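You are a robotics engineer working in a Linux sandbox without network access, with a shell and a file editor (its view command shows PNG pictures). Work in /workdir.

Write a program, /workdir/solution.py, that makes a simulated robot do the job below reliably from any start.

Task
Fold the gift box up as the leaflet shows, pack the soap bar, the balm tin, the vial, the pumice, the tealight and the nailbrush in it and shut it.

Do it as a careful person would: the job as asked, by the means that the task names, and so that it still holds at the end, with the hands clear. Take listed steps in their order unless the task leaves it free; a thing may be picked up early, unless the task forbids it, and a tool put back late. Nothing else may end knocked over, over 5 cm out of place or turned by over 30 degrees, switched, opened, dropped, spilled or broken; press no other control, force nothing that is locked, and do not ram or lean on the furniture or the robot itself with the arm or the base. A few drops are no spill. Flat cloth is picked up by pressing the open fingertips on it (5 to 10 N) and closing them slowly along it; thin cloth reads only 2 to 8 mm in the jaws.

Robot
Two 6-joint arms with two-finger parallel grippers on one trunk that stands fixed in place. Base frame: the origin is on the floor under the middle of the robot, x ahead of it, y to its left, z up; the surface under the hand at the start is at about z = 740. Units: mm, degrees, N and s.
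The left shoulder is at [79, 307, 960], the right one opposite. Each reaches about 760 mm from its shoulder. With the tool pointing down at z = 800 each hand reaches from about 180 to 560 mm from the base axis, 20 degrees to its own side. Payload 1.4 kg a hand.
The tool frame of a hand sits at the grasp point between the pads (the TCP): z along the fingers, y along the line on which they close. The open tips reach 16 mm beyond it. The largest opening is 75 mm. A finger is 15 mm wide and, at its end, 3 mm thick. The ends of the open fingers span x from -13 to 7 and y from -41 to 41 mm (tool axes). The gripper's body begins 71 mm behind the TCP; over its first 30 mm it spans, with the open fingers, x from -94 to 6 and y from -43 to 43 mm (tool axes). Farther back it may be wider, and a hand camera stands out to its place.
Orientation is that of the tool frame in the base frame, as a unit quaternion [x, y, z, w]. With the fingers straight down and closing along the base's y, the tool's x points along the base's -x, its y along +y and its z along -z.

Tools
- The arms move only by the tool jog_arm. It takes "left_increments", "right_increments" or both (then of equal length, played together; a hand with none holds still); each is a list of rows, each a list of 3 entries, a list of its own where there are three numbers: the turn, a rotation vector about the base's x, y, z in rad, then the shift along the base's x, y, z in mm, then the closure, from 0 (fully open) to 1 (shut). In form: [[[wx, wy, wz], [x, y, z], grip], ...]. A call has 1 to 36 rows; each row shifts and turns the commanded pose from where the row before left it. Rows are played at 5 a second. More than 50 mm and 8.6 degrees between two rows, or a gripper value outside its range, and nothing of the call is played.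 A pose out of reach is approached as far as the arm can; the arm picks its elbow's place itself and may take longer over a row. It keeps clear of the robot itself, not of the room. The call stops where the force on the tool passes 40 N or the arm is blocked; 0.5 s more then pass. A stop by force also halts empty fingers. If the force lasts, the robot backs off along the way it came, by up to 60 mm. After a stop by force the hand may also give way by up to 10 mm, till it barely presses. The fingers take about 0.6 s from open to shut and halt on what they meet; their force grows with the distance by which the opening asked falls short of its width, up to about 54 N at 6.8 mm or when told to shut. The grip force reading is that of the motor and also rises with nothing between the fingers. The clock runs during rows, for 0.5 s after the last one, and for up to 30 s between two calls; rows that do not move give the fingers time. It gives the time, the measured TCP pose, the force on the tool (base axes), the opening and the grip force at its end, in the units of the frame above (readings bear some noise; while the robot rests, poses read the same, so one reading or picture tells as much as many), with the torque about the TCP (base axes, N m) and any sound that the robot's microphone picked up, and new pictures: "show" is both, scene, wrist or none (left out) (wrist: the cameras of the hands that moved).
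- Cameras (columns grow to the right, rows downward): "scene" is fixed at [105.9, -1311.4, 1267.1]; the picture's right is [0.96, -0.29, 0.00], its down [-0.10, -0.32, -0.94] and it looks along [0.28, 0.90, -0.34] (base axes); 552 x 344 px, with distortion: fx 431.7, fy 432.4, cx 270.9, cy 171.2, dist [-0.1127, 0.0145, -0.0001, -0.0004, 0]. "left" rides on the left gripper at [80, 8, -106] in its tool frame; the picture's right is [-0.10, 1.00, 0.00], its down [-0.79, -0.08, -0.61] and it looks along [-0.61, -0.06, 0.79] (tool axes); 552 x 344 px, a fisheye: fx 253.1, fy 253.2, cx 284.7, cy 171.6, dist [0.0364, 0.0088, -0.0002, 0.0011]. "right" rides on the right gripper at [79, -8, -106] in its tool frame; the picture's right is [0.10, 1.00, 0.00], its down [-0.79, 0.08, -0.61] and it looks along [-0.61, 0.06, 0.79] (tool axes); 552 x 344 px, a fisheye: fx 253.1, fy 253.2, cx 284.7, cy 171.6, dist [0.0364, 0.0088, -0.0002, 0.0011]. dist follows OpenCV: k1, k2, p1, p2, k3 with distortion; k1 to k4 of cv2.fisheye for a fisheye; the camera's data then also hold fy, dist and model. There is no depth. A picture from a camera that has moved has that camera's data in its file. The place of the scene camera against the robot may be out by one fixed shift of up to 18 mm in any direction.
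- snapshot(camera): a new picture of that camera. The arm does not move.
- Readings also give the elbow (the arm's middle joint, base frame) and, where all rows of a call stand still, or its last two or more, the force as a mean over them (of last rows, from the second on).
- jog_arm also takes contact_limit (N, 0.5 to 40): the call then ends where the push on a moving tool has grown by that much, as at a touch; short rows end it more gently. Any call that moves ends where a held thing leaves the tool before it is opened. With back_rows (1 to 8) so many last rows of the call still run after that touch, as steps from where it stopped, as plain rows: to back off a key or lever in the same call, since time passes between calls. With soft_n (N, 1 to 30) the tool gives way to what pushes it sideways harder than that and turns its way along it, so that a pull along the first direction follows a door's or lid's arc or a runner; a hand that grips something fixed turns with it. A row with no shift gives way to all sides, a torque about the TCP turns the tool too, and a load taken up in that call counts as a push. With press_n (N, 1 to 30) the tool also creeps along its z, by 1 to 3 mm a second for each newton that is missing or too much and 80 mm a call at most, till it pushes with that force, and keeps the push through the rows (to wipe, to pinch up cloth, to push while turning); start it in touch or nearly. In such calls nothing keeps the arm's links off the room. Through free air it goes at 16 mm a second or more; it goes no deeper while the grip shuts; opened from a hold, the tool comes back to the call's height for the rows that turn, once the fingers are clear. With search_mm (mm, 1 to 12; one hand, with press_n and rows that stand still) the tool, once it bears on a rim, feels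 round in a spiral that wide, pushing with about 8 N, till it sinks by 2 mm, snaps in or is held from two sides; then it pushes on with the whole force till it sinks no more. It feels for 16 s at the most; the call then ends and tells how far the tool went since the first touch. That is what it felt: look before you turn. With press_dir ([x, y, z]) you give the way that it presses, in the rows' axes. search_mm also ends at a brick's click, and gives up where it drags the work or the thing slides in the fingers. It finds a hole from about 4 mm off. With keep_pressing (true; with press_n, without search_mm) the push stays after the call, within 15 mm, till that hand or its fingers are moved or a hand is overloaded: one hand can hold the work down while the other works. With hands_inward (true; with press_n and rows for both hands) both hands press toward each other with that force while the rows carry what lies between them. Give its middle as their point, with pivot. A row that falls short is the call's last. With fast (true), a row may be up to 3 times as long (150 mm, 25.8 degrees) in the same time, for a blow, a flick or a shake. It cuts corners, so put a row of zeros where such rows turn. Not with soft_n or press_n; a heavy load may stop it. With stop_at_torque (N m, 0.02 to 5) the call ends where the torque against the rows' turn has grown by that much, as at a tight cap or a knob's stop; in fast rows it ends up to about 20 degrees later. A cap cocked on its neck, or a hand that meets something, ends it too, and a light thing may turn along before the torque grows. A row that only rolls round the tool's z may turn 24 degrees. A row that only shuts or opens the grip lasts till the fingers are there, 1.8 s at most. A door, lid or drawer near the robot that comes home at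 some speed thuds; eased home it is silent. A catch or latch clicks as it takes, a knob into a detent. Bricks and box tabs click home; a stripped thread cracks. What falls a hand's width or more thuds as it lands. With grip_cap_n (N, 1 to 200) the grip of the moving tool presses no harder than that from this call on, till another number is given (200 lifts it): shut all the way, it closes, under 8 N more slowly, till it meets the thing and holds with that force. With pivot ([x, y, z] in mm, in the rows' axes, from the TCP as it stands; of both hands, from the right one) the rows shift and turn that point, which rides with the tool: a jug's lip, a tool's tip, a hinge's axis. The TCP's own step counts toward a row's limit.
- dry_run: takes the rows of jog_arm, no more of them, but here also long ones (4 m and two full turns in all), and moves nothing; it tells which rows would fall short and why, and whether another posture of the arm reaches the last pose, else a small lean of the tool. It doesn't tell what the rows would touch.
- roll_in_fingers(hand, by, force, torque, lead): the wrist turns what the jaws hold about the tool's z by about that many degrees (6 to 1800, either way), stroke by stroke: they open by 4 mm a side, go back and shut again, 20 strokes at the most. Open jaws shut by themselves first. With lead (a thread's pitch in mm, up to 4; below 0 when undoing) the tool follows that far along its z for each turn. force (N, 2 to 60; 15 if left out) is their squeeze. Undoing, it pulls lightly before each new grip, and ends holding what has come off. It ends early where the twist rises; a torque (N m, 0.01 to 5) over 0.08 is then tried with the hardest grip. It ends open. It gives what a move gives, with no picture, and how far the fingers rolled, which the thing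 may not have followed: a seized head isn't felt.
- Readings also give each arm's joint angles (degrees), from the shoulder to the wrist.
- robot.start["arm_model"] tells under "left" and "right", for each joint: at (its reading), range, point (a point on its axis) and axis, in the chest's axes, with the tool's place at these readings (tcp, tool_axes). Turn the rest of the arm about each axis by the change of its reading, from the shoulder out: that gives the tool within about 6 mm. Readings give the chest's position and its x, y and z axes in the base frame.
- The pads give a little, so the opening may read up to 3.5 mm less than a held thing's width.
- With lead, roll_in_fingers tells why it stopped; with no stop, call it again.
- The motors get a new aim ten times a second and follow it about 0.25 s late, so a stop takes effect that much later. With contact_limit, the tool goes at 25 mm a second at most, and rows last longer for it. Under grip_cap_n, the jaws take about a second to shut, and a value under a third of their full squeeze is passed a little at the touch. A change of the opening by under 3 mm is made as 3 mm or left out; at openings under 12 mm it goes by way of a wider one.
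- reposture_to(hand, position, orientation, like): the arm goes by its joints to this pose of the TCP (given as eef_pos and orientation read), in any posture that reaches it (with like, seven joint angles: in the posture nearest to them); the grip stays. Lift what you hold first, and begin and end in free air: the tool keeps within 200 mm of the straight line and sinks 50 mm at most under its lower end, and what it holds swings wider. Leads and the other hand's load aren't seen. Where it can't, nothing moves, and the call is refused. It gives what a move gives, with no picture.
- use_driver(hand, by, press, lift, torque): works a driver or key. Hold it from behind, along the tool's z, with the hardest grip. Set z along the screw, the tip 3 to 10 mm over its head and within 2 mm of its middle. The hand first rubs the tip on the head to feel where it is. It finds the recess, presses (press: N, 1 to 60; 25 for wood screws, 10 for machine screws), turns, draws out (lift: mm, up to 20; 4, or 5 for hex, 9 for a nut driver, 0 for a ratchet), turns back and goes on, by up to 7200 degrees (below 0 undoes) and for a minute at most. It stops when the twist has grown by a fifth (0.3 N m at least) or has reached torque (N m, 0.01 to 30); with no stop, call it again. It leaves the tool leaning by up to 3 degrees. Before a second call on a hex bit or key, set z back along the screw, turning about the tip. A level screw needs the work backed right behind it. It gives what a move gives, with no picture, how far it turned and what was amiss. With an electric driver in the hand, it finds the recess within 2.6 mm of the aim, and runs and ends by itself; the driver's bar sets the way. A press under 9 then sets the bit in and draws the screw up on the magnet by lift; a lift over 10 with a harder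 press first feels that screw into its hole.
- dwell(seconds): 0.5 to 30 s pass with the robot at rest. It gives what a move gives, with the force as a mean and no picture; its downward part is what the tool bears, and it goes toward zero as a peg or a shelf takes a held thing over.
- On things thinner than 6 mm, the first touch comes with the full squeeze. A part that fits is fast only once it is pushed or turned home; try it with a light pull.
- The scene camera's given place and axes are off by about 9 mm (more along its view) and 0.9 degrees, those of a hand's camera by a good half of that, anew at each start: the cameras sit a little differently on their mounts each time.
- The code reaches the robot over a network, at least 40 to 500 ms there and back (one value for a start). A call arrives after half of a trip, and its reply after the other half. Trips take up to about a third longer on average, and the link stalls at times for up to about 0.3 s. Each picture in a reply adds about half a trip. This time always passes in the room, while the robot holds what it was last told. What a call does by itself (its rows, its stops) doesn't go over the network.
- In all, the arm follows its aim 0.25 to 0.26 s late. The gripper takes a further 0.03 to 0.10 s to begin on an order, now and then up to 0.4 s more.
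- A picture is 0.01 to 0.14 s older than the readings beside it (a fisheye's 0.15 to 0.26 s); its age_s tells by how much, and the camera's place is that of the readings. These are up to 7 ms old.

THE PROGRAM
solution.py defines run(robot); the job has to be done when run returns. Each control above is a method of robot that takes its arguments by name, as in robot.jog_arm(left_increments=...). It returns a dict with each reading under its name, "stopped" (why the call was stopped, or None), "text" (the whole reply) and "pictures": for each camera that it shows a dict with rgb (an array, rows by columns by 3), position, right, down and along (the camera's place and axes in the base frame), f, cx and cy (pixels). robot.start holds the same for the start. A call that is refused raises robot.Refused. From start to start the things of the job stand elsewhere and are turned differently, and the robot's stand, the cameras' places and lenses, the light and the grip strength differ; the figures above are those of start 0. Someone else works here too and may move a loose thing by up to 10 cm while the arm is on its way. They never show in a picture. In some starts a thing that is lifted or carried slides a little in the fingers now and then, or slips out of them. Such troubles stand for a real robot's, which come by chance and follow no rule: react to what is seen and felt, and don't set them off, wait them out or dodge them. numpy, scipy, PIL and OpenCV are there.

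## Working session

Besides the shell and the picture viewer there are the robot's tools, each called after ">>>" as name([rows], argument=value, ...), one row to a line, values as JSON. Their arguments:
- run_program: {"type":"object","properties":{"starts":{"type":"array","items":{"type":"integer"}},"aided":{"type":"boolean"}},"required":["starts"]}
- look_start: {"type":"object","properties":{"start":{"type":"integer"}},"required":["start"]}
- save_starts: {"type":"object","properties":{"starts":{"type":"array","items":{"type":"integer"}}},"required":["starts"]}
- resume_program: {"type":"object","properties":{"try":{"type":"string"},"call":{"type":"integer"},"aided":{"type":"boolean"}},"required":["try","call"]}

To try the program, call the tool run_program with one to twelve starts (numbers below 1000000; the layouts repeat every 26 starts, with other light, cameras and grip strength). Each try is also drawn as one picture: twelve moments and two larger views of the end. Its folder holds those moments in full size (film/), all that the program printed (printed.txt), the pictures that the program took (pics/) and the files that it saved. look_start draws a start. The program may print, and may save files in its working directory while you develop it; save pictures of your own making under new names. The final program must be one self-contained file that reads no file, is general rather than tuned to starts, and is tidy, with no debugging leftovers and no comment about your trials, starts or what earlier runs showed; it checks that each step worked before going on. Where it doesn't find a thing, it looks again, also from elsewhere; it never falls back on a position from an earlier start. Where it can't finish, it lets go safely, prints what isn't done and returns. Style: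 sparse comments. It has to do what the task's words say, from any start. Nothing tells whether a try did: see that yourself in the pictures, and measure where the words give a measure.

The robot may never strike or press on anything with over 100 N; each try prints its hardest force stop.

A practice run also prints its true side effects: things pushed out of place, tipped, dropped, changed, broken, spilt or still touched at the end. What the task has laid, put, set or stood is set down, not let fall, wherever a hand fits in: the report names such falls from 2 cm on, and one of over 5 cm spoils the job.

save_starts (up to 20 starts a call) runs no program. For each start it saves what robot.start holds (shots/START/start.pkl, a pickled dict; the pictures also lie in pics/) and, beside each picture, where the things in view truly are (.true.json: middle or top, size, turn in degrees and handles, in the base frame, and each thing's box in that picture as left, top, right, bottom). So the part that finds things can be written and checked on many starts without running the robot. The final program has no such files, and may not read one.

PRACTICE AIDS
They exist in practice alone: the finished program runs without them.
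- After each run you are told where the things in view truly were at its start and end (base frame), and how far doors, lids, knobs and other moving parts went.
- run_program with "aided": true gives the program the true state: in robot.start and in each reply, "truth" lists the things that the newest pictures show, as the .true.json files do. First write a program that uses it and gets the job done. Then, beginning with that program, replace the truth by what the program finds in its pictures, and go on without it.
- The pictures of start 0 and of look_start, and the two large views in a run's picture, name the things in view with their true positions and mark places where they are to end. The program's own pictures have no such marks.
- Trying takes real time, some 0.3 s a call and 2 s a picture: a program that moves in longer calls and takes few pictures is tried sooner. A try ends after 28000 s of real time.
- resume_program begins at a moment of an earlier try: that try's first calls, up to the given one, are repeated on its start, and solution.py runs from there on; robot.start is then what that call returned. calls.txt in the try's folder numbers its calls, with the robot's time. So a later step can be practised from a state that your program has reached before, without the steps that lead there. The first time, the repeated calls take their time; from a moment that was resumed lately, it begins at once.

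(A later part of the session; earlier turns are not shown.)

```bash
cd /workdir && cat src/h_fold.py
```

```text
# ---------------------------------------------------------------- folding

TAG = {1: "L", -1: "R"}
SIDE = 49.4
# Yaw and leans of the finger that pries a side up, such that its lowest corner bears on the edge.
PRIES = ((-5, 4, 10), (-8, 6, 10), (-3, 2, 6), (-5, 4, 20), (0, 1, 12), (-8, 3, 8))


def grasp(name, u, v, way, flip):
    """A grip on a panel by its faces: the fingertips at the flat place (u, v), pointing along the heading way."""
    z, y = vec(cos(way), sin(way), 0), vec(0, 0, flip)
    return name, vec(u, v, CARD / 2), np.array([np.cross(y, z), y, z]).T


def upright_grasp(name, s, u, w, lean, facing=1):
    """A grip from above on a side or an ear, w over the table, leaning toward +u, the slanted edge facing +u or -u."""
    return grasp(name + TAG[s], u, s * (104.9 + w), -s * (90 + lean), -s * facing)


def gripping(hold, shape, back=0.0, grip=None):
    name, at, R = hold
    Q, t = fold_frames(shape)[name]
    return Aim(Q @ (at - back * R[:, 2]) + t, Q @ R, TIP, grip, shape=shape)


def carried(aim, Q, about, shift=(0, 0, 0)):
    return aim._replace(at=Q @ (aim.at - about) + about + shift, R=Q @ aim.R)


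def springs_to(held):
    """Where a crease comes to rest after it was held at an angle."""
    return max(0.0, 0.62 * held - 5.5)


class Folder(Surveyor):
    def arm_at(self, s):
        return self.left if s > 0 else self.right

    def shape(self, **angles):
        return {**self.angles, **angles}

    def pry(self, arm, finger):
        """Lift a flat side's edge by friction; whether the pad kept its hold."""
        def braced(aim, step):
            drag = self.pressing._replace(push=self.pressing.push - 0.3 * aim.push * (1, 1, 0))
            self.together({arm: [aim], self.holder: [drag]}, step, rest=1)

        self.move(arm, [finger(SIDE + 6, up=16), finger(SIDE + 6, up=5)], 14, rest=1)
        self.settle(arm)
        self.move(arm, [finger(SIDE + 6, across=-0.5), finger(SIDE, along=1, across=-1), finger(SIDE, along=3, across=-2)], 3)
        braced(finger(SIDE, along=12, across=-2), 4)
        self.tell("squeezed", arm, finger(0).point)
        self.move(arm, [finger(SIDE, a, along=12, across=min(5, a / 3)) for a in range(2, 39, 2)], 4, rest=2)
        self.tell("pried", arm, finger(0).point)
        held = np.linalg.norm(arm.pushing(finger(0).point)) > 4
        braced(finger(SIDE + 8, up=24), 6)
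        return held

    def fold_side(self, s):
        """Pry a side up a little, get a finger under it and swing it well past upright."""
        arm, name, out = self.arm_at(s), "side" + TAG[s], vec(0, s, 0)

        def finger(u, yaw, lean_u, lean_v, r, a=0, up=0, along=0, across=0):
            R, ray, normal = tool(s * yaw, lean_u, s * lean_v), out * cos(a) + UP * sin(a), UP * cos(a) - out * sin(a)
            return Aim(vec(u, s * 106.4, 0.5 + up) + r * ray, R, low_corner(R, s * 25), closure(50), across * normal - along * ray)

        def swing(lean, a, force):
            return finger(u, 0, lean, 12, 38, a, across=force)._replace(shape=self.shape(**{name: a}))

        def flat(u, *leans):
            return [finger(u, *leans, SIDE + 8, up=62), finger(u, *leans, SIDE, along=14)]

        u, = self.choose(arm, by_cost(((0, -20, -40, -55), 0, 1)), lambda u: flat(u, *PRIES[0]), enough=10)
        lean, = self.prepare(arm, by_cost((range(-45, 16, 5), 0, 1)), lambda lean: flat(u, *PRIES[0]) + [swing(lean, 90, 3), swing(lean, 165, 9)],
                             [(u, -s * 28), (u, -s * 45)], 18)
        if self.angles[name] < 20:
            slants = [leans for leans in PRIES if self.rate(arm, flat(u, *leans))[0] > 2]
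            if not any(self.pry(arm, partial(finger, u, *leans)) for leans in slants):
                raise Trouble("the finger slips off the side's edge")
        self.move(arm, [finger(u, 0, lean, 12, SIDE + 6, up=h) for h in (14, 1)], 8)
        self.move(arm, [finger(u, 0, lean, 12, SIDE, a, -14, 7 - a / 10, 4.2) for a in np.linspace(21, 70, 7)], 7)
        self.tell("up", arm, swing(lean, 0, 0).point)
        self.move(arm, [swing(lean, a, a / 18) for a in range(75, 166, 15)], 10)
        self.wait(6)
        self.tell("over", arm)
        bent = np.linalg.norm(arm.pushing(swing(lean, 0, 0).point)) > 7
        self.move(arm, [swing(lean, a, f) for a, f in ((145, 2), (120, 0), (95, 0), (75, 0))] + [finger(u, 0, lean, 12, 15, up=68)], 16)
        if bent:
            self.angles.update({name: 90, "fear" + TAG[s]: -18, "bear" + TAG[s]: -18})

    def astride(self, hold, shape, width, back=0.0):
        """The grip for a shape, opened and shifted so that the panel as it stands is midway between the fingers."""
        (name, at, R), aim = hold, gripping(hold, shape, back, closure(width))
        Q, t = fold_frames(self.angles)[name]
        across = [(Q @ (at + R @ (x, 0, -h)) + t - aim.at) @ aim.R[:, 1] for x, h in ((7, 0), (-8, 0), (7, 24), (-32, 24))]
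        return aim._replace(at=aim.at + aim.R[:, 1] * (max(across) + min(across)) / 2)

    def take_hold(self, holds, shape, width=60, back=42):
        """Grip panels {arm: grasp}, which brings them to the shape."""
        for arm, hold in holds.items():
            self.travel(arm, self.astride(hold, shape, width, back), alone=bool(self.other(arm).exit), rest=0)
        self.together({arm: [self.astride(hold, shape, width)] for arm, hold in holds.items()}, 10, rest=1)
        self.settle(*holds, within=3)
        self.together({arm: [self.astride(hold, shape, 24), gripping(hold, shape, grip=closure(14)), gripping(hold, shape, grip=SHUT)]
                       for arm, hold in holds.items()}, 5, rest=2)
        for arm, hold in holds.items():
            arm.hold = gripping(hold, shape)
            arm.exit = [self.astride(hold, shape, 45), self.astride(hold, shape, 45, back)]
        for arm, hold in holds.items():
            self.tell("hold " + hold[0], arm)
            self.expect(arm, 0.8, 13, "the card")

    def hold_sides(self, arms, options, moves=lambda: ()):
        """Grip each arm's own side by the first option (u, lean, ...) that lets it carry the box through moves(...)."""
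        shape = self.shape(sideL=88, sideR=88)

        def room(arm, u, lean, *rest):
            hold = upright_grasp("side", arm.side, u, 18, lean)
            aim = gripping(hold, shape, grip=SHUT)
            aims = [self.astride(hold, shape, 60, 42), aim] + [carried(aim, *move)._replace(shape=FLAT) for move in moves(*rest)]
            ears = self.gap_to_box(self.fingers(aim, closure(45)), shape, ("floor", hold[0]))
            return min(12, ears + 2, self.rate(arm, aims, least=2)[0])

        best = -np.inf, None
        for option in options:
            best = max(best, (min(room(arm, *option) for arm in arms), option), key=lambda b: b[0])
            if best[0] >= 12:
                break
        self.note(arms[0], (max(best[0], -99), best[1], None))
        self.need(arms[0], best[0])
        self.leave(*arms)
        self.take_hold({arm: upright_grasp("side", arm.side, best[1][0], 18, best[1][1]) for arm in arms}, shape)
        self.angles.update({"side" + TAG[arm.side]: 89.0 for arm in arms})
        return best[1][2:]

    def box_gap(self, box):
        """How far the box at a place keeps from all else on the table."""
        P = rim_points(fold_frames(self.angles), RIM[::2])[0] @ rz(box[2]).T + (*box[:2], TABLE)
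        balls = np.c_[P, np.zeros(len(P))]
        lying = [block for block in self.blocks.values() if block is not TRUNK and not self.in_tray(vec(*block.at, TABLE))]
        return min(gap_to_blocks(balls, lying), gap_to_blocks(balls[P[:, 2] > TABLE + 10], [TRUNK]), P[:, 0].min() - 110)

    def box_way(self, goal):
        """Places to slide the box through to a goal, or None."""
        least = min(5, self.box_gap(self.box) - 1)
        for *shift, part in by_cost(((-30, -15, 0), 0, 1), ((-30, -15, 0, 15, 30), 0, 1), ((0, 0.5, 1), 0.5, 20)):
            via = np.r_[(self.box + goal)[:2] / 2 + shift, self.box[2] + part * (goal - self.box)[2]]
            way = [*np.linspace(self.box, via, 5)[1:], *np.linspace(via, goal, 5)[1:]]
            if all(self.box_gap(box) > least for box in way):
                return way

    def slide_box(self, way):
        moves = [(rz(box[2] - self.box[2]), np.zeros(3), self.to_box(vec(*box[:2], TABLE))[0]) for box in way]
        arms = list(self.arms.values())
        self.hold_sides(arms, by_cost(((-20, 0), 0, 0.5), ((-40, -25, -10, 5), -10, 1)), lambda: moves[1::2])
        self.together({arm: [carried(arm.hold, *move) for move in moves] for arm in arms}, 8, rest=2)
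        self.box = way[-1]
        self.settle(*arms)
        self.leave(*arms)

    def make_room(self, x, steps, enough, slack):
        """Slide the box toward x ahead, in the middle, till one of the steps has room; gives that step and whether the box moved."""
        def cost(box):
            return np.linalg.norm((box - (x, 0, 0)) * (1, 0.4, 2))

        grid = by_cost((x + np.arange(-40, 41, 5), x, 1), (range(-180, 181, 10), 0, 0.4), (range(-20, 21, 5), 0, 2))
        free = (box for box in grid if self.box_gap(box) > 6 and self.box_way(box))
        first, tried, best = next(free, self.box), [], (-np.inf, None, None)
        for box in chain([self.box] if cost(self.box) < cost(first) + slack else [], [first], free, [self.box]):
            if len(tried) < 12 and all(np.abs((box - other) / (9, 25, 4)).max() > 1 for other in tried) or box is self.box:
                tried.append(box)
                for step in steps:
                    best = max(best, (self.rehearse(step, box), box, step), key=lambda b: b[0])
                    self.tell(f"rehearsed {box} {best[0]:.0f}")
                    if best[0] >= enough:
                        break
            if best[0] >= enough or len(tried) >= 12:
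                break
        room, box, step = best
        if step is None:
            raise Trouble("there is no place on the table where the hands have room")
        moved = box is not self.box
        if moved:
            self.slide_box(self.box_way(box))
        return step, moved

    def tilt(self, e):
        """With both sides in the hands, rock the tray over its front (e = -1) or back crease, so the table bends that wall."""
        def move(a, ahead):
            return ry(e * a), vec(e * 76.6, 0, CARD / 2), vec(ahead * min(1, a / 30), 0, 0)

        if e < 0:
            options = by_cost(((-15, 0, 15), 0, 0.2), ((0, 10, 20), 10, 0.3), ((50, 55, 60, 65), 65, 2), ((0, 20, 40), 0, 0.1))
        else:
            options = by_cost(((-15, 0, 15), 0, 0.2), ((-45, -35, -25), -30, 0.3), ((32, 36, 40, 44), 42, 2), ((0,), 0, 0))
        arms = list(self.arms.values())
        top, ahead = self.hold_sides(arms, options, lambda top, ahead: [move(a, ahead) for a in np.linspace(0, top, 4)[1:]])
        angles = np.linspace(0, top, 7)
        self.together({arm: [carried(arm.hold, *move(a, ahead))._replace(push=-1.5 * UP) for a in angles[1:]] for arm in arms}, 5)
        self.wait(5)
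        self.tell("tilted", self.right)
        self.together({arm: [carried(arm.hold, *move(a, ahead)) for a in angles[-2::-1]] for arm in arms}, 6, rest=2)
        self.angles["front" if e < 0 else "back"] = springs_to(top)
        self.leave(*arms)

    def fold_ear(self, s, e, most, end):
        """Turn an ear in by strokes of the wrist, far enough that it springs back to the angle end."""
        arm, name = self.arm_at(s), ("fear" if e < 0 else "bear")
        others = self.balls(self.other(arm))

        def shape(a):
            return self.shape(**{name + TAG[s]: a, "side" + TAG[s]: 88})

        def hold(facing, lean):
            return upright_grasp(name, s, e * (73.2 + (32 if facing == e else 46)), 32, e * lean, facing)

        def opening(a):
            return 50 if a > 70 else 65

        def stroke(facing, lean):
            """The first and last angle in reach."""
            g, start = hold(facing, lean), self.angles[name + TAG[s]]

            def fits(a, *backs):
                aims = [self.astride(g, shape(a), opening(a), back) for back in backs] + [gripping(g, shape(a), grip=SHUT)]
                return self.rate(arm, aims, others, least=4)[0] > 4

            first = last = next((a for a in start + np.arange(0, 31, 5) if fits(a, 32, 0)), None)
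            while last is not None and last < most and fits(min(most, last + 5)):
                last = min(most, last + 5)
            return (-1 if first is None else last - 0.1 * abs(lean) - 0.1 * (first - start)), first, last, facing, lean

        for _ in range(3):
            score, first, last, *option = max(stroke(facing, lean) for facing in (e, -e) for lean in (0, -12, 12))
            self.note(arm, (score, (first or 0, last or 0, *option), None))
            if score < self.angles[name + TAG[s]] + 20:
                break
            g = hold(*option)
            self.take_hold({arm: g}, shape(first), opening(first), 32)
            self.tell("ear", arm)
            self.move(arm, [gripping(g, shape(a)) for a in np.linspace(first, last, 2 + int((last - first) / 12))[1:]], 6)
            self.wait(5 if last > most - 8 else 2)
            self.tell("held", arm)
            self.expect(arm, 0.8, 6, "the ear")
            rest = max(first, min(end, springs_to(last) + 6))
            self.move(arm, [gripping(g, shape(a)) for a in np.linspace(last, rest, 6)[1:]], 6)
            self.angles[name + TAG[s]] = min(end, springs_to(last))
            arm.exit = [self.astride(g, shape(rest), 32, back) for back in (0, 32)]
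            self.leave(arm)
            self.tell("off")
            if last > most - 8:
                return
        raise Trouble("an ear is out of reach")

    def roll_front(self, arm):
        """Push the front wall up, then roll the inner wall over the ears between the fingers."""
        def axes(lean_u, lean_v):
            R = tool(-90 * arm.side, lean_u, arm.side * lean_v)
            return R, np.sign(R[0, 1])

        def raising(a, f, v, lean_u, lean_v, gap=0):
            (R, inward), shape = axes(lean_u * max(0, 1 - a / 90), lean_v), self.shape(front=a)
            at = on_panel(shape, "inner", -180.5, v, 0.5) - (gap, 0, 0)
            return Aim(at, R, vec(-0.5, inward * 5.3, 3), SHUT, f * vec(cos(15), 0, sin(15)), shape)

        def jaws(outer, inner, w, push, v, lean_u, lean_v):
            R, inward = axes(0, lean_v)
            width = max(0, inner - outer)
            return Aim(vec(inner, v, w), R, low_corner(R, inward * (width / 2 + 1e-3)), closure(width), push)

        def rolling(a, f, *option):
            top = np.clip(a - 12, a / 2, 90)
            shape = self.shape(front=90, top=top, inner=a - top)
            Q, t = fold_frames(shape)["inner"]
            u, _, w = Q @ vec(-166, 0, 0) + t - (np.interp(a, (80, 100), (3, 0)), 0, 0)
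            return jaws(np.interp(a, (30, 75), (-82, -89)), u, w, f * vec(max(0, Q[0, 2]), 0, Q[2, 2]), *option)._replace(shape=shape)

        start = self.angles["front"]

        def outline(*option):
            outside = raising(start, 0, *option, gap=8)
            return [outside._replace(at=outside.at + 25 * UP), outside, raising(60, 3, *option),
                    rolling(10, 5, *option), rolling(90, 7, *option), rolling(170, 7, *option)]

        options = by_cost((arm.side * vec(20, 40, 59), 50 * arm.side, 0.2), ((-10, 0, 10, 15), -10, 1), ((0, 12), 0, 1))
        option = self.prepare(arm, options, outline, [(20, -arm.side * 45), (45, -arm.side * 60)], 18)
        self.move(arm, outline(*option)[1:2] + [raising(start, 0, *option)], 8)
        self.move(arm, [raising(a, 3.5 - a / 60, *option) for a in np.linspace(start + 5, 90, 7)], 7, rest=2)
        self.tell("front up", arm)
        self.move(arm, [rolling(a, 4.5, *option) for a in range(15, 106, 15)], 5)
        self.tell("rolling", arm, rolling(105, 0, *option).point)
        self.insist(arm, [jaws(outer, -35, w, -f * UP, *option) for outer, w, f in ((-87, 32, 7), (-81, 19, 8), (-78.5, 8, 8), (-78.5, 8, 2))], 5, rest=1)
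        self.tell(f"rolled w{arm.width:.1f}", arm)
        for inner in (-46, -58):
            self.insist(arm, [jaws(-78.3, inner, 7, -2 * UP, *option)], 3, rest=2)
            self.tell(f"closing w{arm.width:.1f}", arm)
        pinch = jaws(-73.3, -73.3, 7, 0 * UP, *option)
        self.insist(arm, [pinch], 3, rest=3)
        self.tell(f"pinched w{arm.width:.1f}", arm)
        self.expect(arm, 5.5, 12, "the doubled wall")
        self.angles.update(front=90, top=90, inner=90, sideL=90, sideR=90, fearL=90, fearR=90)
        self.lock_front(arm, pinch._replace(point=pinch.point * (1, 0, 1)))

    def lock_front(self, arm, pinch):
        """While one hand pinches the rolled wall, the other presses it down till its tabs click into the floor."""
        other, clicks = self.other(arm), self.clicks

        def aims(v, yaw, lean):
            R, at = tool(other.side * yaw, 0, other.side * lean), vec(-71.5, other.side * v, 52)
            return [Aim(at + 40 * UP, R, TIP, SHUT), Aim(at + 7 * UP, R), Aim(at, R, push=-3 * UP), Aim(at, R, push=-20 * UP)]

        options = by_cost(((40, 60, 80), 60, 0.3), ((-50, -25, 0, 25, 50), 0, 0.4), ((5, 15, 25, 35), 10, 0.8))
        down = aims(*self.choose(other, options, aims, enough=10, avoid=self.balls(arm, grip=closure(20))))
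        self.travel(other, down[0], alone=True)
        self.move(other, down[1:2], 10, rest=1)
        self.settle(other)
        self.move(other, down[2:], 4, rest=1)
        self.tell("pressed", other)
        for grip, cap in ((SHUT, 7), (closure(16), 7), (SHUT, 25), (SHUT, 7), (closure(16), 7), (SHUT, 200), (SHUT, 7)):
            if self.robot and self.clicks > clicks and cap > 7:
                break
            self.insist(arm, [pinch._replace(grip=grip)], 3, rest=5, grip_cap_n=cap)
            self.tell(f"eased w{arm.width:.1f}", other)
        self.move(arm, [pinch._replace(grip=closure(36))], rest=2, grip_cap_n=200)
        self.tell("open", other)
        self.move(other, down[2::-1], 8)
        if self.robot and self.clicks == clicks:
            raise Trouble("the front wall's tabs do not click")
        self.move(arm, [pinch._replace(at=pinch.at + 60 * UP, grip=None)], 14)

    def hold_wall(self, arm, avoid, shapes, force=5):
        """Grip the front wall or the hand's own side, clear of the other arm's sweep, and bear down on it."""
        def hold(wall, along, lean):
            if wall:
                return upright_grasp("side", arm.side, along, 20, -lean)
            name, at, R = grasp("front", -76.6 - 20, -arm.side * along, -arm.side * lean, arm.side)
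            return name, at + (0, 0, 3.3), R

        def aims(*option):
            g = hold(*option)
            fingers = self.fingers(gripping(g, self.angles), closure(45))
            held = ("floor", g[0]) if option[0] else ("floor", "front", "top", "inner", "fearL", "fearR")
            clear = min(self.gap_to_box(fingers, shape, held) for shape in shapes) > 6
            return [gripping(g, self.angles, 44 / cos(option[2]), closure(45)), gripping(g, self.angles, 0, SHUT)] if clear else []

        options = by_cost(((0, 1), 1, 5), ((-75, -60, -45, -30, -15), -45, 0.3), ((0, 15, 30, 45, 55), 15, 0.6))
        best = max(((min(room, 14), -k, o) for k, o in enumerate(options)
                    for room in [self.rate(arm, aims(*o), avoid, shapes, 2)[0]]), key=lambda b: b[:2])
        self.note(arm, (best[0], best[2], None))
        self.need(arm, best[0])
        self.take_hold({arm: hold(*best[2])}, self.angles, 45, 44 / cos(best[2][2]))
        self.move(arm, [arm.hold._replace(push=-force * UP)])
        arm.exit.insert(0, arm.hold)

    def raise_lid(self, arm):
        """Slip the fingers under a wing from the side and swing the back wall and the lid up."""
        s, name = arm.side, "wing" + TAG[arm.side]

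        def push(a, f, yaw, lean_u, lean_v, out=0):
            lid = np.interp(a, (0, 98, 135), (0, 8, 45))
            shape, R = self.shape(back=a - lid, lid=lid), tool(s * yaw, lean_u, s * lean_v)
            Q, t = fold_frames(shape)[name]
            at = Q @ vec(205, s * 126, 0) + t
            X = (at + FINGER_SKIN @ R.T - t) @ Q
            at = at - Q[:, 2] * X[outside(name, X[:, :2]) < 0, 2].max() + (0, s * out, 0)
            return Aim(np.maximum(at, (0, -np.inf, 5)), R, TIP, SHUT, f * (Q[:, 2] - vec(0, s * max(0, cos(a)), 0)), shape)

        start = self.angles["back"] + self.angles["lid"]

        def outline(*pose):
            under = push(start - 5, 0, *pose, out=28)
            return [under._replace(at=under.at + (0, s * 12, 50), shape=None), under._replace(shape=None),
                    *[push(a, 1.5, *pose) for a in (start, 60, 90, 126)]]

        pose = self.choose(arm, by_cost((range(-60, 41, 20), 0, 0.3), ((-15, 0, 15), 0, 1), ((35, 45, 55), 45, 1)), outline)
        aims = outline(*pose)
        self.note(arm, (self.rate(arm, aims)[0], pose, None))
        self.leave(arm)
        self.travel(arm, aims[0])
        self.hold_wall(self.other(arm), self.rate(arm, aims)[1], [aim.shape for aim in aims[2:]])
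        self.move(arm, [aims[1]._replace(at=aims[1].at + 12 * UP)], 12, rest=1)
        self.settle(arm)
        self.move(arm, [aims[1], push(start - 5, 0, *pose)], 4)
        self.tell("under", arm)
        self.move(arm, [push(a, 2.5, *pose) for a in np.linspace(start + 10, 126, 10)], 9)
        self.wait(10)
        self.tell("lid", arm)
        self.move(arm, [push(a, 0, *pose) for a in (110, 90, 70, 50)] + [push(50, 0, *pose, out=45)], 14)
        self.angles.update(back=44, lid=12)
        self.tell("off")

    def hooking(self, hold, depth, shape):
        """Come down astride a panel of the leaning lid, draw it up to the shape with the rear finger, and grip it."""
        end, aims = gripping(hold, shape, grip=SHUT), []
        for t in np.linspace(0, 1, 5):
            now = gripping(hold, {n: a + t * (shape[n] - a) for n, a in self.angles.items()})
            width, at = 56 - 32 * t, now.at + depth * (end.R - now.R)[:, 2]
            aims.append(now._replace(at=at, R=end.R, point=TIP + (0, np.sign(end.R[0, 1]) * width / 2, 0), grip=closure(width)))
        behind = aims[0]._replace(at=aims[0].at + (14, 0, 0))
        return [behind._replace(at=behind.at + (depth + 22) * UP), behind, *aims[1:], end._replace(grip=closure(14)), end]

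    def turn_lid_panel(self, arm, options, make):
        """Grip a wing or the flap and carry it through shapes, while the other hand holds the tray."""
        def outline(*option):
            hold, depth, shapes = make(*option)
            return self.hooking(hold, depth, shapes[0]) + [gripping(hold, shape, grip=SHUT) for shape in shapes[1:]]

        option = self.choose(arm, options, outline, enough=9)
        (hold, depth, shapes), aims = make(*option), outline(*option)
        self.note(arm, (self.rate(arm, aims)[0], option, None))
        self.leave(self.other(arm))
        self.travel(arm, aims[0])
        self.hold_wall(self.other(arm), self.rate(arm, aims)[1], [shapes[0], shapes[-1]])
        self.move(arm, aims[1:2], 10, rest=1)
        self.move(arm, aims[2:8], 8, rest=2)
        self.tell("caught", arm)
        self.expect(arm, 0.8, 6, "the card")
        self.move(arm, aims[8:], 6)
        self.wait(5)
        self.tell("held", arm)
        self.expect(arm, 0.8, 6, "the card")
        name = hold[0]
        self.angles[name] = springs_to(shapes[-1][name])
        loose = {**shapes[-1], name: self.angles[name] + 4}
        self.move(arm, [gripping(hold, {**loose, name: a}) for a in np.linspace(shapes[-1][name], loose[name], 5)[1:]], 6)
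        self.move(arm, [gripping(hold, loose, grip=closure(24))], rest=2)
        end = gripping(hold, self.angles)._replace(R=gripping(hold, loose).R)
        arm.exit = [end._replace(grip=closure(34)), end._replace(at=end.at - 45 * end.R[:, 2])]
        self.leave(arm)
        self.tell("off")

    def fold_wing(self, s):
        name = "wing" + TAG[s]

        def make(tilt, lid):
            shapes = [self.shape(**{name: a}, back=80, lid=lid) for a in np.linspace(0, 146, 9)]
            return grasp(name, 234, s * 130, 180 + s * tilt, -s), 18, shapes

        self.turn_lid_panel(self.arm_at(s), by_cost(((32, 40, 48), 40, 1), ((10, 20, 30), 15, 0.5)), make)

    def bend_flap(self, arm):
        def make(top, v, tilt, flip, first, last):
            path = np.linspace((min(85, first - 18), max(18, first - 85), 0), (last - 8, 8, top), 9)
            shapes = [self.shape(back=back, lid=lid, flap=flap) for back, lid, flap in path]
            return grasp("flap", 284, arm.side * v, 180 + arm.side * tilt, flip), 26, shapes

        self.turn_lid_panel(arm, by_cost(((115, 125, 135), 135, 3), ((0, 35), 35, 0.1), ((-15, 0, 15), 0, 0.3), ((-1, 1), 0, 0),
                                         ((95, 105, 115), 105, 0.4), ((38, 48, 58), 52, 0.6)), make)

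    def shut_lid(self, arm):
        """Draw the lid over with one finger's pad, tuck the flap in with the other finger, and press the lid home."""
        start, other, s = self.angles["back"] + self.angles["lid"], self.other(arm), arm.side

        def push(a, f, v, slant, width=60, gap=0):
            back = np.interp(a, (start, 112), (self.angles["back"], 90))
            shape = self.shape(back=back, lid=a - back)
            Q, t = fold_frames(shape)["lid"]
            slope = np.interp(a, (60, 90, 103, 142, 157, 168, 169, 170), (62, 52, 40, 38, 66, 55, 72, 86))
            R = ry(slope) @ rz(-s * slant * np.interp(a, (142, 157), (1, 0))) @ np.array([(0, s, 0), (0, 0, s), (1, 0, 0)]).T
            over = np.interp(a, (103, 142), (16, 26))
            point, u = (vec(-0.5, s * width / 2, 16 - over), 270.5) if a < 142 else (vec(-0.5, s * width / 2, 16), 270.5 - over)
            down = np.interp(a, (start, 90, 103, 150), (0.5, 1, 3, 0)) * (gap == 0)
            return Aim(Q @ vec(u, s * v, 0) + t + gap * UP, R, point, closure(width), f * Q[:, 2] - down * Q[:, 0], shape)

        def outline(*option):
            return [push(start, 0, *option, gap=45), *[push(a, 2, *option) for a in (start, 75, 90, 103, 142, 157)],
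                    push(168, 3, *option, 27), push(180, 15, *option)]

        option = self.choose(arm, by_cost(((15, 30, 45), 35, 0.3), ((0, 15, 30), 15, 0.5)), outline)
        aims = outline(*option)
        self.note(arm, (self.rate(arm, aims)[0], option, None))
        self.travel(arm, aims[0])
        self.hold_wall(other, self.rate(arm, aims[:5])[1], [aim.shape for aim in aims[1:5:3]])
        self.move(arm, [push(start, 0, *option, gap=8)], 9)
        self.move(arm, [push(start, 0, *option)], 4, rest=1)
        self.tell("on", arm, aims[1].point)
        for a in (70, 88, 103):
            self.move(arm, [push(b, np.interp(b - start, (0, 25), (0, 1.5)), *option) for b in (a - 10, a)], 7, rest=1)
            self.tell(f"{a}", arm, aims[1].point)
        self.angles = aims[4].shape
        self.park(other)
        for a, f, w in ((111, 1, 60), (120, 1.5, 60), (131, 2, 60), (142, 2, 60), (150, 2, 60), (157, 1.5, 60), (157, 1.5, 38), (157, 1.5, 27), (163, 2, 27),
                        (168, 2.5, 27), (169, 2.5, 36), (170, 2.5, 60), (175, 3, 60), (180, 5, 60), (180, 10, 60), (180, 15, 60)):
            aim = push(a, f, *option, w)
            self.insist(arm, [aim], 5, rest=2)
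            self.tell(f"{a} {f} {w}", arm, aim.point)
        self.wait(5)
        self.angles.update(back=90, lid=90)
        for h in (0, 10, 60):
            self.move(arm, [push(180, 0, *option, gap=h)], 5, rest=3)
            self.tell(f"off {h}", arm, aim.point)

    def tell(self, *a):
        pass
```

```bash
cd /workdir && cat src/g_look.py src/j_job.py src/z_run.py dev/devtools.py
```

```text
# ---------------------------------------------------------------- looking

# The table as a grid of cells: rows along x, columns along y.
CELL = 4.0
GRID = np.stack(np.meshgrid(np.arange(0, 1000, CELL), np.arange(-760, 760, CELL), indexing="ij"), -1)
# A hand picture with the joint angles that it was taken at.
Shot = namedtuple("Shot", "arm q pic")
# Views of the blank in postures like those of the work: target u and v, distance, yaw, pitch and sideways lean.
BLANK_VIEWS = ((60, 0, 340, -70, 0, 0), (-110, -30, 220, -105, 0, 0), (0, 60, 220, -35, 0, 35),
               (200, 0, 240, 0, 30, 0), (170, 60, 240, 0, 15, 30), (0, 60, 220, 105, 0, 0))


def from_above(pic, camera, xy, z):
    """A picture's colours at places on a level plane, and which of them it shows from steeply enough."""
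    d = np.concatenate([xy, np.full(xy.shape[:-1] + (1,), z)], -1) - camera[0]
    uv = pic.pixels(d @ camera[1])
    rgb = cv2.remap(cv2.GaussianBlur(pic.rgb, (0, 0), 0.7), *uv.astype(np.float32).transpose(2, 0, 1), cv2.INTER_LINEAR)
    return rgb, pic.holds(uv) & (uv[..., 1] < 245) & (unit(d)[..., 2] < -0.42)


def stamp(outlines, yaw, size):
    """Outlines turned by yaw and drawn as grid cells round the middle of a square."""
    mask = np.zeros((2 * size + 1,) * 2, np.uint8)
    for outline in outlines:
        cv2.fillPoly(mask, [np.rint(16 * ((outline @ rz(yaw)[:2, :2].T)[:, ::-1] / CELL + size)).astype(np.int32)], 1, shift=4)
    return mask


def best_match(votes, outlines, yaws):
    """Where outlines lie on cells that vote for them, with a rim of cells against: (share of agreement, place and yaw)."""
    size, found = int(max(np.linalg.norm(o, axis=1).max() for o in outlines) / CELL) + 8, []
    for yaw in yaws:
        mask = stamp(outlines, yaw, size)
        kernel = 2.0 * mask - cv2.dilate(mask, np.ones((13, 13)))
        score = cv2.filter2D(votes.astype(np.float32), -1, kernel, borderType=cv2.BORDER_CONSTANT) / np.abs(kernel).sum()
        found.append((score.max(), vec(*GRID[np.unravel_index(score.argmax(), score.shape)], yaw)))
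    return max(found, key=lambda f: f[0])


class Looker(Mover):
    """Finds things with the hands' cameras."""

    def __init__(self, robot):
        super().__init__(robot)
        self.shots = []
        self.balance = {hand: white_balance(robot.start["pictures"][hand]) for hand in HANDS}

    def photograph(self, arm, goal=None):
        if goal is not None:
            self.travel(arm, goal, 0.0, rest=2)
        pic = develop(self.robot.snapshot(camera=arm.name)["pictures"][arm.name], self.balance[arm.name])
        self.shots.append(Shot(arm, arm.q - BACKLASH * arm.trend, pic))
        return pic

    def votes(self, judge, z=TABLE):
        """The mean over the pictures of what judge says of each cell's colour; 0 is no opinion."""
        total, count = 0.0, 1e-6
        for arm, q, pic in self.shots:
            rgb, shown = from_above(pic, arm.camera(q=q), GRID, z)
            vote = judge(rgb, pic) * shown
            total, count = total + vote, count + np.abs(vote)
        return total / count

    def view_aim(self, arm, target, far, yaw, pitch, lean=0.0):
        """An aim from which the hand's camera has a point of the box frame in the clear part of its picture."""
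        out = heading(self.to_world(target)[0] - arm.points[0]) - self.box[2]
        R = rz(out) @ ry(-pitch) @ rx(-arm.side * lean) @ rz(yaw) @ DOWN
        return Aim(target - far * R @ arm.mount[1] @ unit(vec(0, -0.3, 1)), R, arm.mount[0], 0.0)

    def view(self, arm, target, far, yaw, pitch, lean=0, shun=()):
        """The possible view that is nearest to the one asked for, and its yaw."""
        def aims(far, yaw, pitch, lean):
            aim = self.view_aim(arm, target, far, yaw, pitch, lean)
            if any(abs(yaw - y) < 40 for y in shun) or aim.at[2] - target[2] < 0.55 * far:
                return []
            fingers = self.fingers(aim)
            return [aim] if min(self.gap_to_box(fingers, self.angles), self.gap_to_room(fingers)) > 25 else []

        other = self.other(arm)
        views = by_cost((far + vec(-40, 0, 60), far, 0.3), (range(-105, 106, 35), yaw, 0.4), (range(-15, 46, 15), pitch, 1),
                        (np.unique([0, lean / 2, lean]), lean, 1.2))
        view = self.choose(arm, views, aims, enough=20, avoid=self.balls(other) if other.exit else None)
        return aims(*view)[0], view[1]

    def find_box(self):
        """Look over the table till the box is seen."""
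        self.shots, frames = [], fold_frames(self.angles)
        outlines = [(flat @ frames[name][0].T + frames[name][1])[:, :2] for name, flat in BORDERS.items()]
        for inward, lift, pitch in ((38, 10, 0), (15, 0, 10), (55, 0, 20)):
            for arm in self.arms.values():
                self.learn_mount(arm, self.photograph(arm, vec(inward, lift, 85, 95 - lift - pitch, 90, 0)))
                self.photograph(arm, vec(inward - 45, lift, 85, 90 - lift - pitch, 90, 0))
            votes = self.votes(lambda rgb, pic: is_card(rgb) - 1.0 * is_ground(rgb))
            share, box = best_match(votes, outlines, range(-90, 91, 5))
            if share > 0.45:
                self.box = box
                self.forget_box(12, 3)
                return
        raise Trouble("the box is not to be seen")

    def calibrate(self):
        """Learn each arm's errors from views of the flat blank."""
        for arm in self.arms.values():
            s, good, bad = arm.side, 0, 0
            for u, v, far, yaw, pitch, lean in BLANK_VIEWS * 2:
                pic = self.photograph(arm, self.view(arm, vec(u, s * v, 0), far, s * yaw, pitch, lean)[0])
                self.learn_mount(arm, pic)
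                good, bad = (good + 1, 0) if self.see_box(arm, pic) else (good, bad + 1)
                self.saw(arm, pic, {})
                if good == len(BLANK_VIEWS):
                    break
                if bad == 2:
                    self.find_box()
            else:
                raise Trouble(f"the {arm.name} hand's camera does not make out the flat box")

    def look(self, arm, target, loose, far=330, mm=10, deg=4):
        """Find the box's place and its loose creases (name: spread), from another side if need be."""
        if not self.other(arm).exit:
            self.park(self.other(arm))
        tried = []
        for attempt in range(5):
            if attempt == 3:
                self.find_box()
                self.park(self.other(arm))
                tried, mm, deg = [], 20, 6
            aim, yaw = self.view(arm, target, far, -35 * arm.side, 0, shun=tried)
            pic, before, fits = self.photograph(arm, aim), self.belief, []
            tried.append(yaw)
            for afresh in (False, True):
                if afresh:
                    self.glimpse_box(arm, pic, loose, mm, deg)
                self.forget_box(6, 2)
                fit = self.see_box(arm, pic, {name: 4 for name in loose})
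                if fit and fit["share"] > 0.7 - 0.06 * attempt:
                    fits.append((fit["count"] * fit["share"], fit, self.belief))
                self.belief = before
            if fits:
                _, self.last_fit, self.belief = max(fits, key=lambda f: f[0])
            self.saw(arm, pic, loose)
            if fits:
                return self.last_fit
        raise Trouble("the box does not look as it should")

    def saw(self, *a):
        pass


# ---------------------------------------------------------------- the job


class Job(Packer):
    def attempt(self, act):
        """Gives the trouble that an act ran into, if any."""
        try:
            act()
        except Trouble as trouble:
            self.tell("TROUBLE " + str(trouble))
            self.back_off()
            return trouble

    def repeat(self, act, done, look=None, tries=4):
        """Act and look till the step is done."""
        self.margin = 0
        for _ in range(tries):
            trouble = self.attempt(act)
            if look and self.attempt(look):
                look()
            if done(trouble):
                return
        raise trouble or Trouble("it did not come out as it should")

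    def near_first(self):
        return (1, -1) if self.box[1] > 0 else (-1, 1)

    def look_at_side(self, s):
        side, front, back = (name + TAG[s] for name in ("side", "fear", "bear"))
        self.leave(self.left, self.right)
        self.look(self.arm_at(s), vec(0, s * 30, 0), {side: 6 if self.angles[side] > 78 else 45, front: 10, back: 10}, 300)

    def look_at_tray(self, arm=None, **loose):
        arm = arm or self.arm_at(self.near_first()[0])
        self.look(arm, vec(0, 0, 15), {"sideL": 6, "sideR": 6, **loose} if self.angles["front"] < 70 else loose, 300)

    def look_at_lid(self, arm=None, **loose):
        self.look(arm or self.arm_at(self.near_first()[0]), vec(70, 0, 50), {"back": 8, "lid": 8, **loose}, 310)

    def where_room(self, x, steps, look, enough=7, slack=25):
        step, moved = self.make_room(x, steps, enough, slack)
        if moved:
            look()
        step(self)

    def with_either(self, method):
        return [lambda job, s=s: method(job, job.arm_at(s)) for s in self.near_first()]

    def raise_sides(self):
        self.look(self.right, vec(0, 0, 0), {}, 300)
        for s in (-1, 1):
            self.repeat(partial(self.fold_side, s), lambda failed: self.angles["side" + TAG[s]] > 78, partial(self.look_at_side, s))

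    def fold_ears(self):
        def fold(job, s, e):
            job.hold_still(job.arm_at(-s))
            job.fold_ear(s, e, *((154, 94) if e > 0 else (148, 85)))

        for e, x in ((1, 350), (-1, 380)):
            for s in (-1, 1):
                self.repeat(partial(self.where_room, x, [partial(fold, s=s, e=e)], self.look_at_tray, 2, 15), lambda failed: not failed,
                            partial(self.look_at_tray, self.arm_at(s)))

    def hold_still(self, arm):
        if not arm.exit:
            self.hold_sides([arm], by_cost(((0,), 0, 0), ((-25, -10, 5), -10, 1)))

    def bend_front(self):
        self.repeat(partial(self.where_room, 385, [partial(Job.tilt, e=-1)], self.look_at_tray, 7, 10), lambda failed: self.angles["front"] > 16,
                    partial(self.look_at_tray, front=15))

    def fold_front(self):
        self.repeat(partial(self.where_room, 385, self.with_either(Job.roll_front), partial(self.look_at_tray, front=5)), lambda failed: not failed,
                    lambda: (self.leave(self.left, self.right), self.look_at_tray(front=25)))

    def bend_back(self):
        self.repeat(partial(self.where_room, 360, [partial(Job.tilt, e=1)], self.look_at_tray, 7, 40), lambda failed: self.angles["back"] > 9,
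                    partial(self.look_at_lid, back=12, lid=3))

    def raise_back(self):
        self.repeat(partial(self.where_room, 340, self.with_either(Job.raise_lid), self.look_at_lid, 6, 10),
                    lambda failed: self.angles["back"] + self.angles["lid"] > 42, partial(self.look_at_lid, back=20))

    def fold_wings(self):
        for s in (-1, 1):
            name = "wing" + TAG[s]
            self.repeat(partial(self.where_room, 340, [partial(Job.fold_wing, s=s)], self.look_at_lid, 5), lambda failed: self.angles[name] > 70,
                        partial(self.look_at_lid, self.arm_at(s), **{name: 25}))

    def fold_flap(self):
        self.repeat(partial(self.where_room, 340, self.with_either(Job.bend_flap), self.look_at_lid), lambda failed: not failed,
                    lambda: (self.leave(self.left, self.right), self.look_at_lid(flap=20)))

    def pack_all(self):
        for name in sorted(THINGS, key=lambda n: (self.spots[n].at[1] > 0, self.spots[n].at[0])):
            self.repeat(partial(self.pack, name), lambda failed: name in self.packed, tries=7)

    def shut(self):
        self.repeat(partial(self.where_room, 340, self.with_either(Job.shut_lid), self.look_at_lid, 4),
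                    lambda failed: self.angles["back"] + self.angles["lid"] > 174, partial(self.look_at_lid, back=20, lid=40))

    def stand_clear(self):
        for arm in self.arms.values():
            try:
                self.park(arm)
            except Trouble:
                self.back_off()


STEPS = {
    "find the box and the things": Job.survey, "fold up the sides": Job.raise_sides, "fold in the ears": Job.fold_ears,
    "fold up the front wall": Job.bend_front, "roll the wall over the ears": Job.fold_front,
    "bend the back wall": Job.bend_back, "raise the lid": Job.raise_back, "fold the wings": Job.fold_wings, "fold the flap": Job.fold_flap,
    "pack the things": Job.pack_all, "shut the lid": Job.shut,
}


def run(robot):
    job, left = Job(robot), list(STEPS)
    try:
        for step in STEPS.values():
            step(job)
            left.pop(0)
    except (Trouble, robot.Refused) as trouble:
        print(f"Not done: {', '.join(left)} ({trouble})")
        job.back_off()
    job.stand_clear()
import pickle, os, time, traceback
np.set_printoptions(precision=1, suppress=True, linewidth=170)
LOG = None
def log(*a):
    global LOG
    if LOG is None: LOG = open('log.txt', 'w')
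    print(*a, file=LOG, flush=True)

def truth_of(reply):
    return {t['name'].replace('gift box ', ''): t for t in reply.get('truth', [])}

TN = {'front wall':'front','wall top':'top','inner wall':'inner','back wall':'back','lid':'lid','lid flap':'flap','left side':'sideL','right side':'sideR',
      'left front ear':'fearL','right front ear':'fearR','left back ear':'bearL','right back ear':'bearR','left lid wing':'wingL','right lid wing':'wingR'}

def true_angles(reply):
    return {TN[n]: t['now'] for n, t in truth_of(reply).items() if n in TN}

def true_box(reply):
    b = truth_of(reply).get('gift box')
    return vec(*b['centre'][:2], wrap(b['yaw'] + 90)) if b else None

def fmt(x, n=0): return ','.join(f'{c:.{n}f}' for c in x)

def tell(cell, tag, *arms, pt=TIP):
    r = cell.reply; b = truth_of(r).get('gift box')
    s = f"{tag} t{r.get('time',0):.0f} c{cell.robot.n}"
    for a in arms:
        p, R = cell.to_box(*a.pose()); g, Rg = cell.to_box(*a.true_chain(a.goal)[:2])
        k = pt if a is arms[-1] else TIP
        s += f" {a.name[0]} tip[{fmt(p+R@k)}] lag[{fmt(p+R@k-g-Rg@k)}] P[{fmt(rz(-cell.box[2])@a.pushing(k), 1)}] w{a.width:.1f}"
    if b and (np.abs(true_box(r) - cell.__dict__.get('told_box', 0)).max() > 0.5 or b['tilt']):
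        cell.told_box = true_box(r); s += f" box[{fmt(true_box(r), 1)}]" + (f" z{b['centre'][2]} tilt{b['tilt']}" if b['tilt'] else '')
    old = cell.__dict__.setdefault('told', {})
    new = {n: v for n, v in true_angles(r).items() if abs(v - old.get(n, 0)) > 1.4}; old.update(new)
    s += ' ' + ' '.join(f'{n}={v:.0f}' for n, v in new.items())
    log(s)

def overlay(pic, eye, axes, angles, found=None, S=2):
    im = cv2.resize(np.clip(pic.rgb[:, :, ::-1], 0, 255).astype(np.uint8), None, fx=S, fy=S, interpolation=cv2.INTER_CUBIC)
    fr = fold_frames(angles); P = rim_points(fr, RIM)[0]
    d = np.linalg.norm(P - eye, axis=1); vis = hits(fr, eye, unit(P - eye)).min(0) > d - 4
    X = (P - eye) @ axes
    for u, v in pic.pixels(X)[vis & (X[:, 2] > 5)]: cv2.circle(im, (int((u + .5) * S), int((v + .5) * S)), 1, (0, 140, 0), -1)
    for u, v in ([] if found is None else found): cv2.circle(im, (int((u + .5) * S), int((v + .5) * S)), 1, (0, 0, 255), -1)
    return im

class Spy:
    def __init__(s, robot, n=0): s.robot = robot; s.start = robot.start; s.Refused = robot.Refused; s.n = n
    def __getattr__(s, k):
        f = getattr(s.robot, k)
        def g(**kw):
            s.n += 1; r = f(**kw)
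            odd = [l for l in r.get('text', '').split('\n') if l and not l.startswith(('time', 'left_', 'right_', 'chest', 'truth', 'pictures', 'picture', 'left joints allow', 'stops so far', 'right joints allow', 'taken'))]
            if 'out of reach' in r.get('text', ''): log('   joints', r['left_joint angles'], r['right_joint angles'], r['left_grip_width'], r['right_grip_width'])
            if odd: log('   >>', s.n, ' | '.join(odd)[:220])
            return r
        return g

def freeze(o):
    if isinstance(o, Arm): return ('__arm', o.name)
    if isinstance(o, Picture): return ('__pic', {**o.__dict__, 'rgb': o.rgb.astype(np.float16)})
    if isinstance(o, tuple) and hasattr(o, '_fields'): return ('__nt', type(o).__name__, [freeze(x) for x in o])
    if isinstance(o, (list, tuple)): return type(o)(freeze(x) for x in o)
    if isinstance(o, dict): return {k: freeze(v) for k, v in o.items()}
    return o

def thaw(o, arms):
    if isinstance(o, tuple) and len(o) and isinstance(o[0], str):
        if o[0] == '__arm': return arms[o[1]]
        if o[0] == '__nt': return globals()[o[1]](*[thaw(x, arms) for x in o[2]])
        if o[0] == '__pic':
            p = Picture.__new__(Picture); p.__dict__.update(o[1]); p.rgb = p.rgb.astype(np.float32); return p
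    if isinstance(o, (list, tuple)): return type(o)(thaw(x, arms) for x in o)
    if isinstance(o, dict): return {k: thaw(v, arms) for k, v in o.items()}
    return o

def dump(cell, name):
    d = {k: v for k, v in cell.__dict__.items() if k not in ('robot', 'shots', 'last_fit') and not callable(v)}
    d['reply'] = {k: v for k, v in cell.reply.items() if k != 'pictures'}
    pickle.dump((freeze(d), {h: freeze(a.__dict__) for h, a in cell.arms.items()}, cell.robot.n), open(f'{name}.state', 'wb'))
    log('CHECKPOINT', name, 'call', cell.robot.n)

def restore(robot, path, cls):
    d, ad, n = pickle.load(open(path, 'rb')); cell = cls.__new__(cls)
    arms = {h: Arm.__new__(Arm) for h in ad}
    for h, a in ad.items(): arms[h].__dict__.update(thaw(a, arms))
    cell.__dict__.update(thaw(d, arms)); cell.shots = []; cell.blocks['trunk'] = TRUNK
    cell.robot = Spy(robot, n) if robot else None
    if robot is not None: cell.reply = robot.start
    return cell

class Dev(Job):
    def tell(self, tag, arm=None, pt=TIP):
        if self.robot is None or tag.startswith('rehearsed'): return
        tell(self, tag, *([arm] if arm else []), pt=pt)
        if tag.startswith('TROUBLE'): print(f"  c{self.robot.n}", tag[:150])
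    def note(self, arm, b):
        if self.robot: log(' plan', arm.name, *[None if o is None else np.round(o).astype(int).tolist() for o in b[1:]], f'{b[0]:.0f}')
    def saw(self, arm, pic, loose):
        f = self.last_fit; n = self.robot.n
        tb = true_box(self.reply); ta = true_angles(self.reply)
        log(' saw', n, arm.name, fmt(self.box), '' if tb is None else 'd' + fmt(self.box - tb, 1), f and f"n{f['count']} {f['share']:.2f}",
            ' '.join(f"{n}={self.angles[n]:.0f}±{f['spread'][n] if f else 0:.1f}" + (f"({ta[n]:.0f})" if n in ta else '') for n in loose))
        cv2.imwrite(f'saw{n:04d}.jpg', overlay(pic, *self.to_box(*arm.camera()), self.angles, f and f['found'], 1))
        pickle.dump((self.to_box(*arm.camera()), self.angles, ta), open(f'saw{n:04d}.pkl', 'wb'))
    def spotted(self, arm, pic, found, seen):
        T = truth_of(self.reply); n = self.robot.n
        log(' spotted', n, arm.name, ' '.join(f"{k[:4]}[{fmt(s.at)} {s.turn:.0f} {s.score:.2f}]" + (f"d{fmt(s.at[:2] - T[k]['centre'][:2])}" if k in T and 'centre' in T[k] else '') for k, s in found.items() if k in seen),
            '| not', ' '.join(f'{k[:4]}{s.score:.2f}' for k, s in found.items() if k not in seen))
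        im = np.clip(pic.rgb[:, :, ::-1], 0, 255).astype(np.uint8).copy(); eye, axes = arm.camera()
        for k in seen:
            s, t = found[k], THINGS[k]
            P = np.c_[corners(vec(t.long, t.wide) / 2) @ rz(s.turn)[:2, :2].T + s.at[:2], np.full(4, s.at[2] + t.mark)]
            cv2.polylines(im, [np.rint(pic.pixels((P - eye) @ axes)).astype(np.int32)], True, (0, 0, 255))
        cv2.imwrite(f'saw{n:04d}s.jpg', im)
        pickle.dump((freeze(pic), arm.camera(), self.box, {k: v for k, v in T.items() if k in THINGS}, true_box(self.reply), {k: tuple(s) for k, s in self.spots.items()}), open(f'saw{n:04d}s.pkl', 'wb'))

def run(robot):
    src = globals().get('FROM')
    if src: c = restore(robot, src, Dev); first = int(os.path.basename(src)[:2]) + 1
    else: c = Dev(Spy(robot)); first = 0
    if 'before' in globals(): before(c)
    names = list(STEPS); out = []; k = 0
    try:
        for k in range(first, globals().get('UPTO', len(names))):
            t = time.process_time(); log('=====', k, names[k])
            STEPS[names[k]](c); dump(c, f'{k:02d}')
            log('cpu', round(time.process_time() - t), 'angles', ' '.join(f'{n}={v:.0f}' for n, v in c.angles.items()))
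            out.append(f"{k}:c{c.robot.n}t{c.reply['time']:.0f}")
        if 'after' in globals(): after(c)
    except Exception as e:
        print('FAILED at', k, repr(e)[:200]); log(traceback.format_exc())
        if not isinstance(e, (Trouble, robot.Refused)): print(traceback.format_exc()[-400:])
        c.back_off()
    c.stand_clear()
    print(' '.join(out))
```

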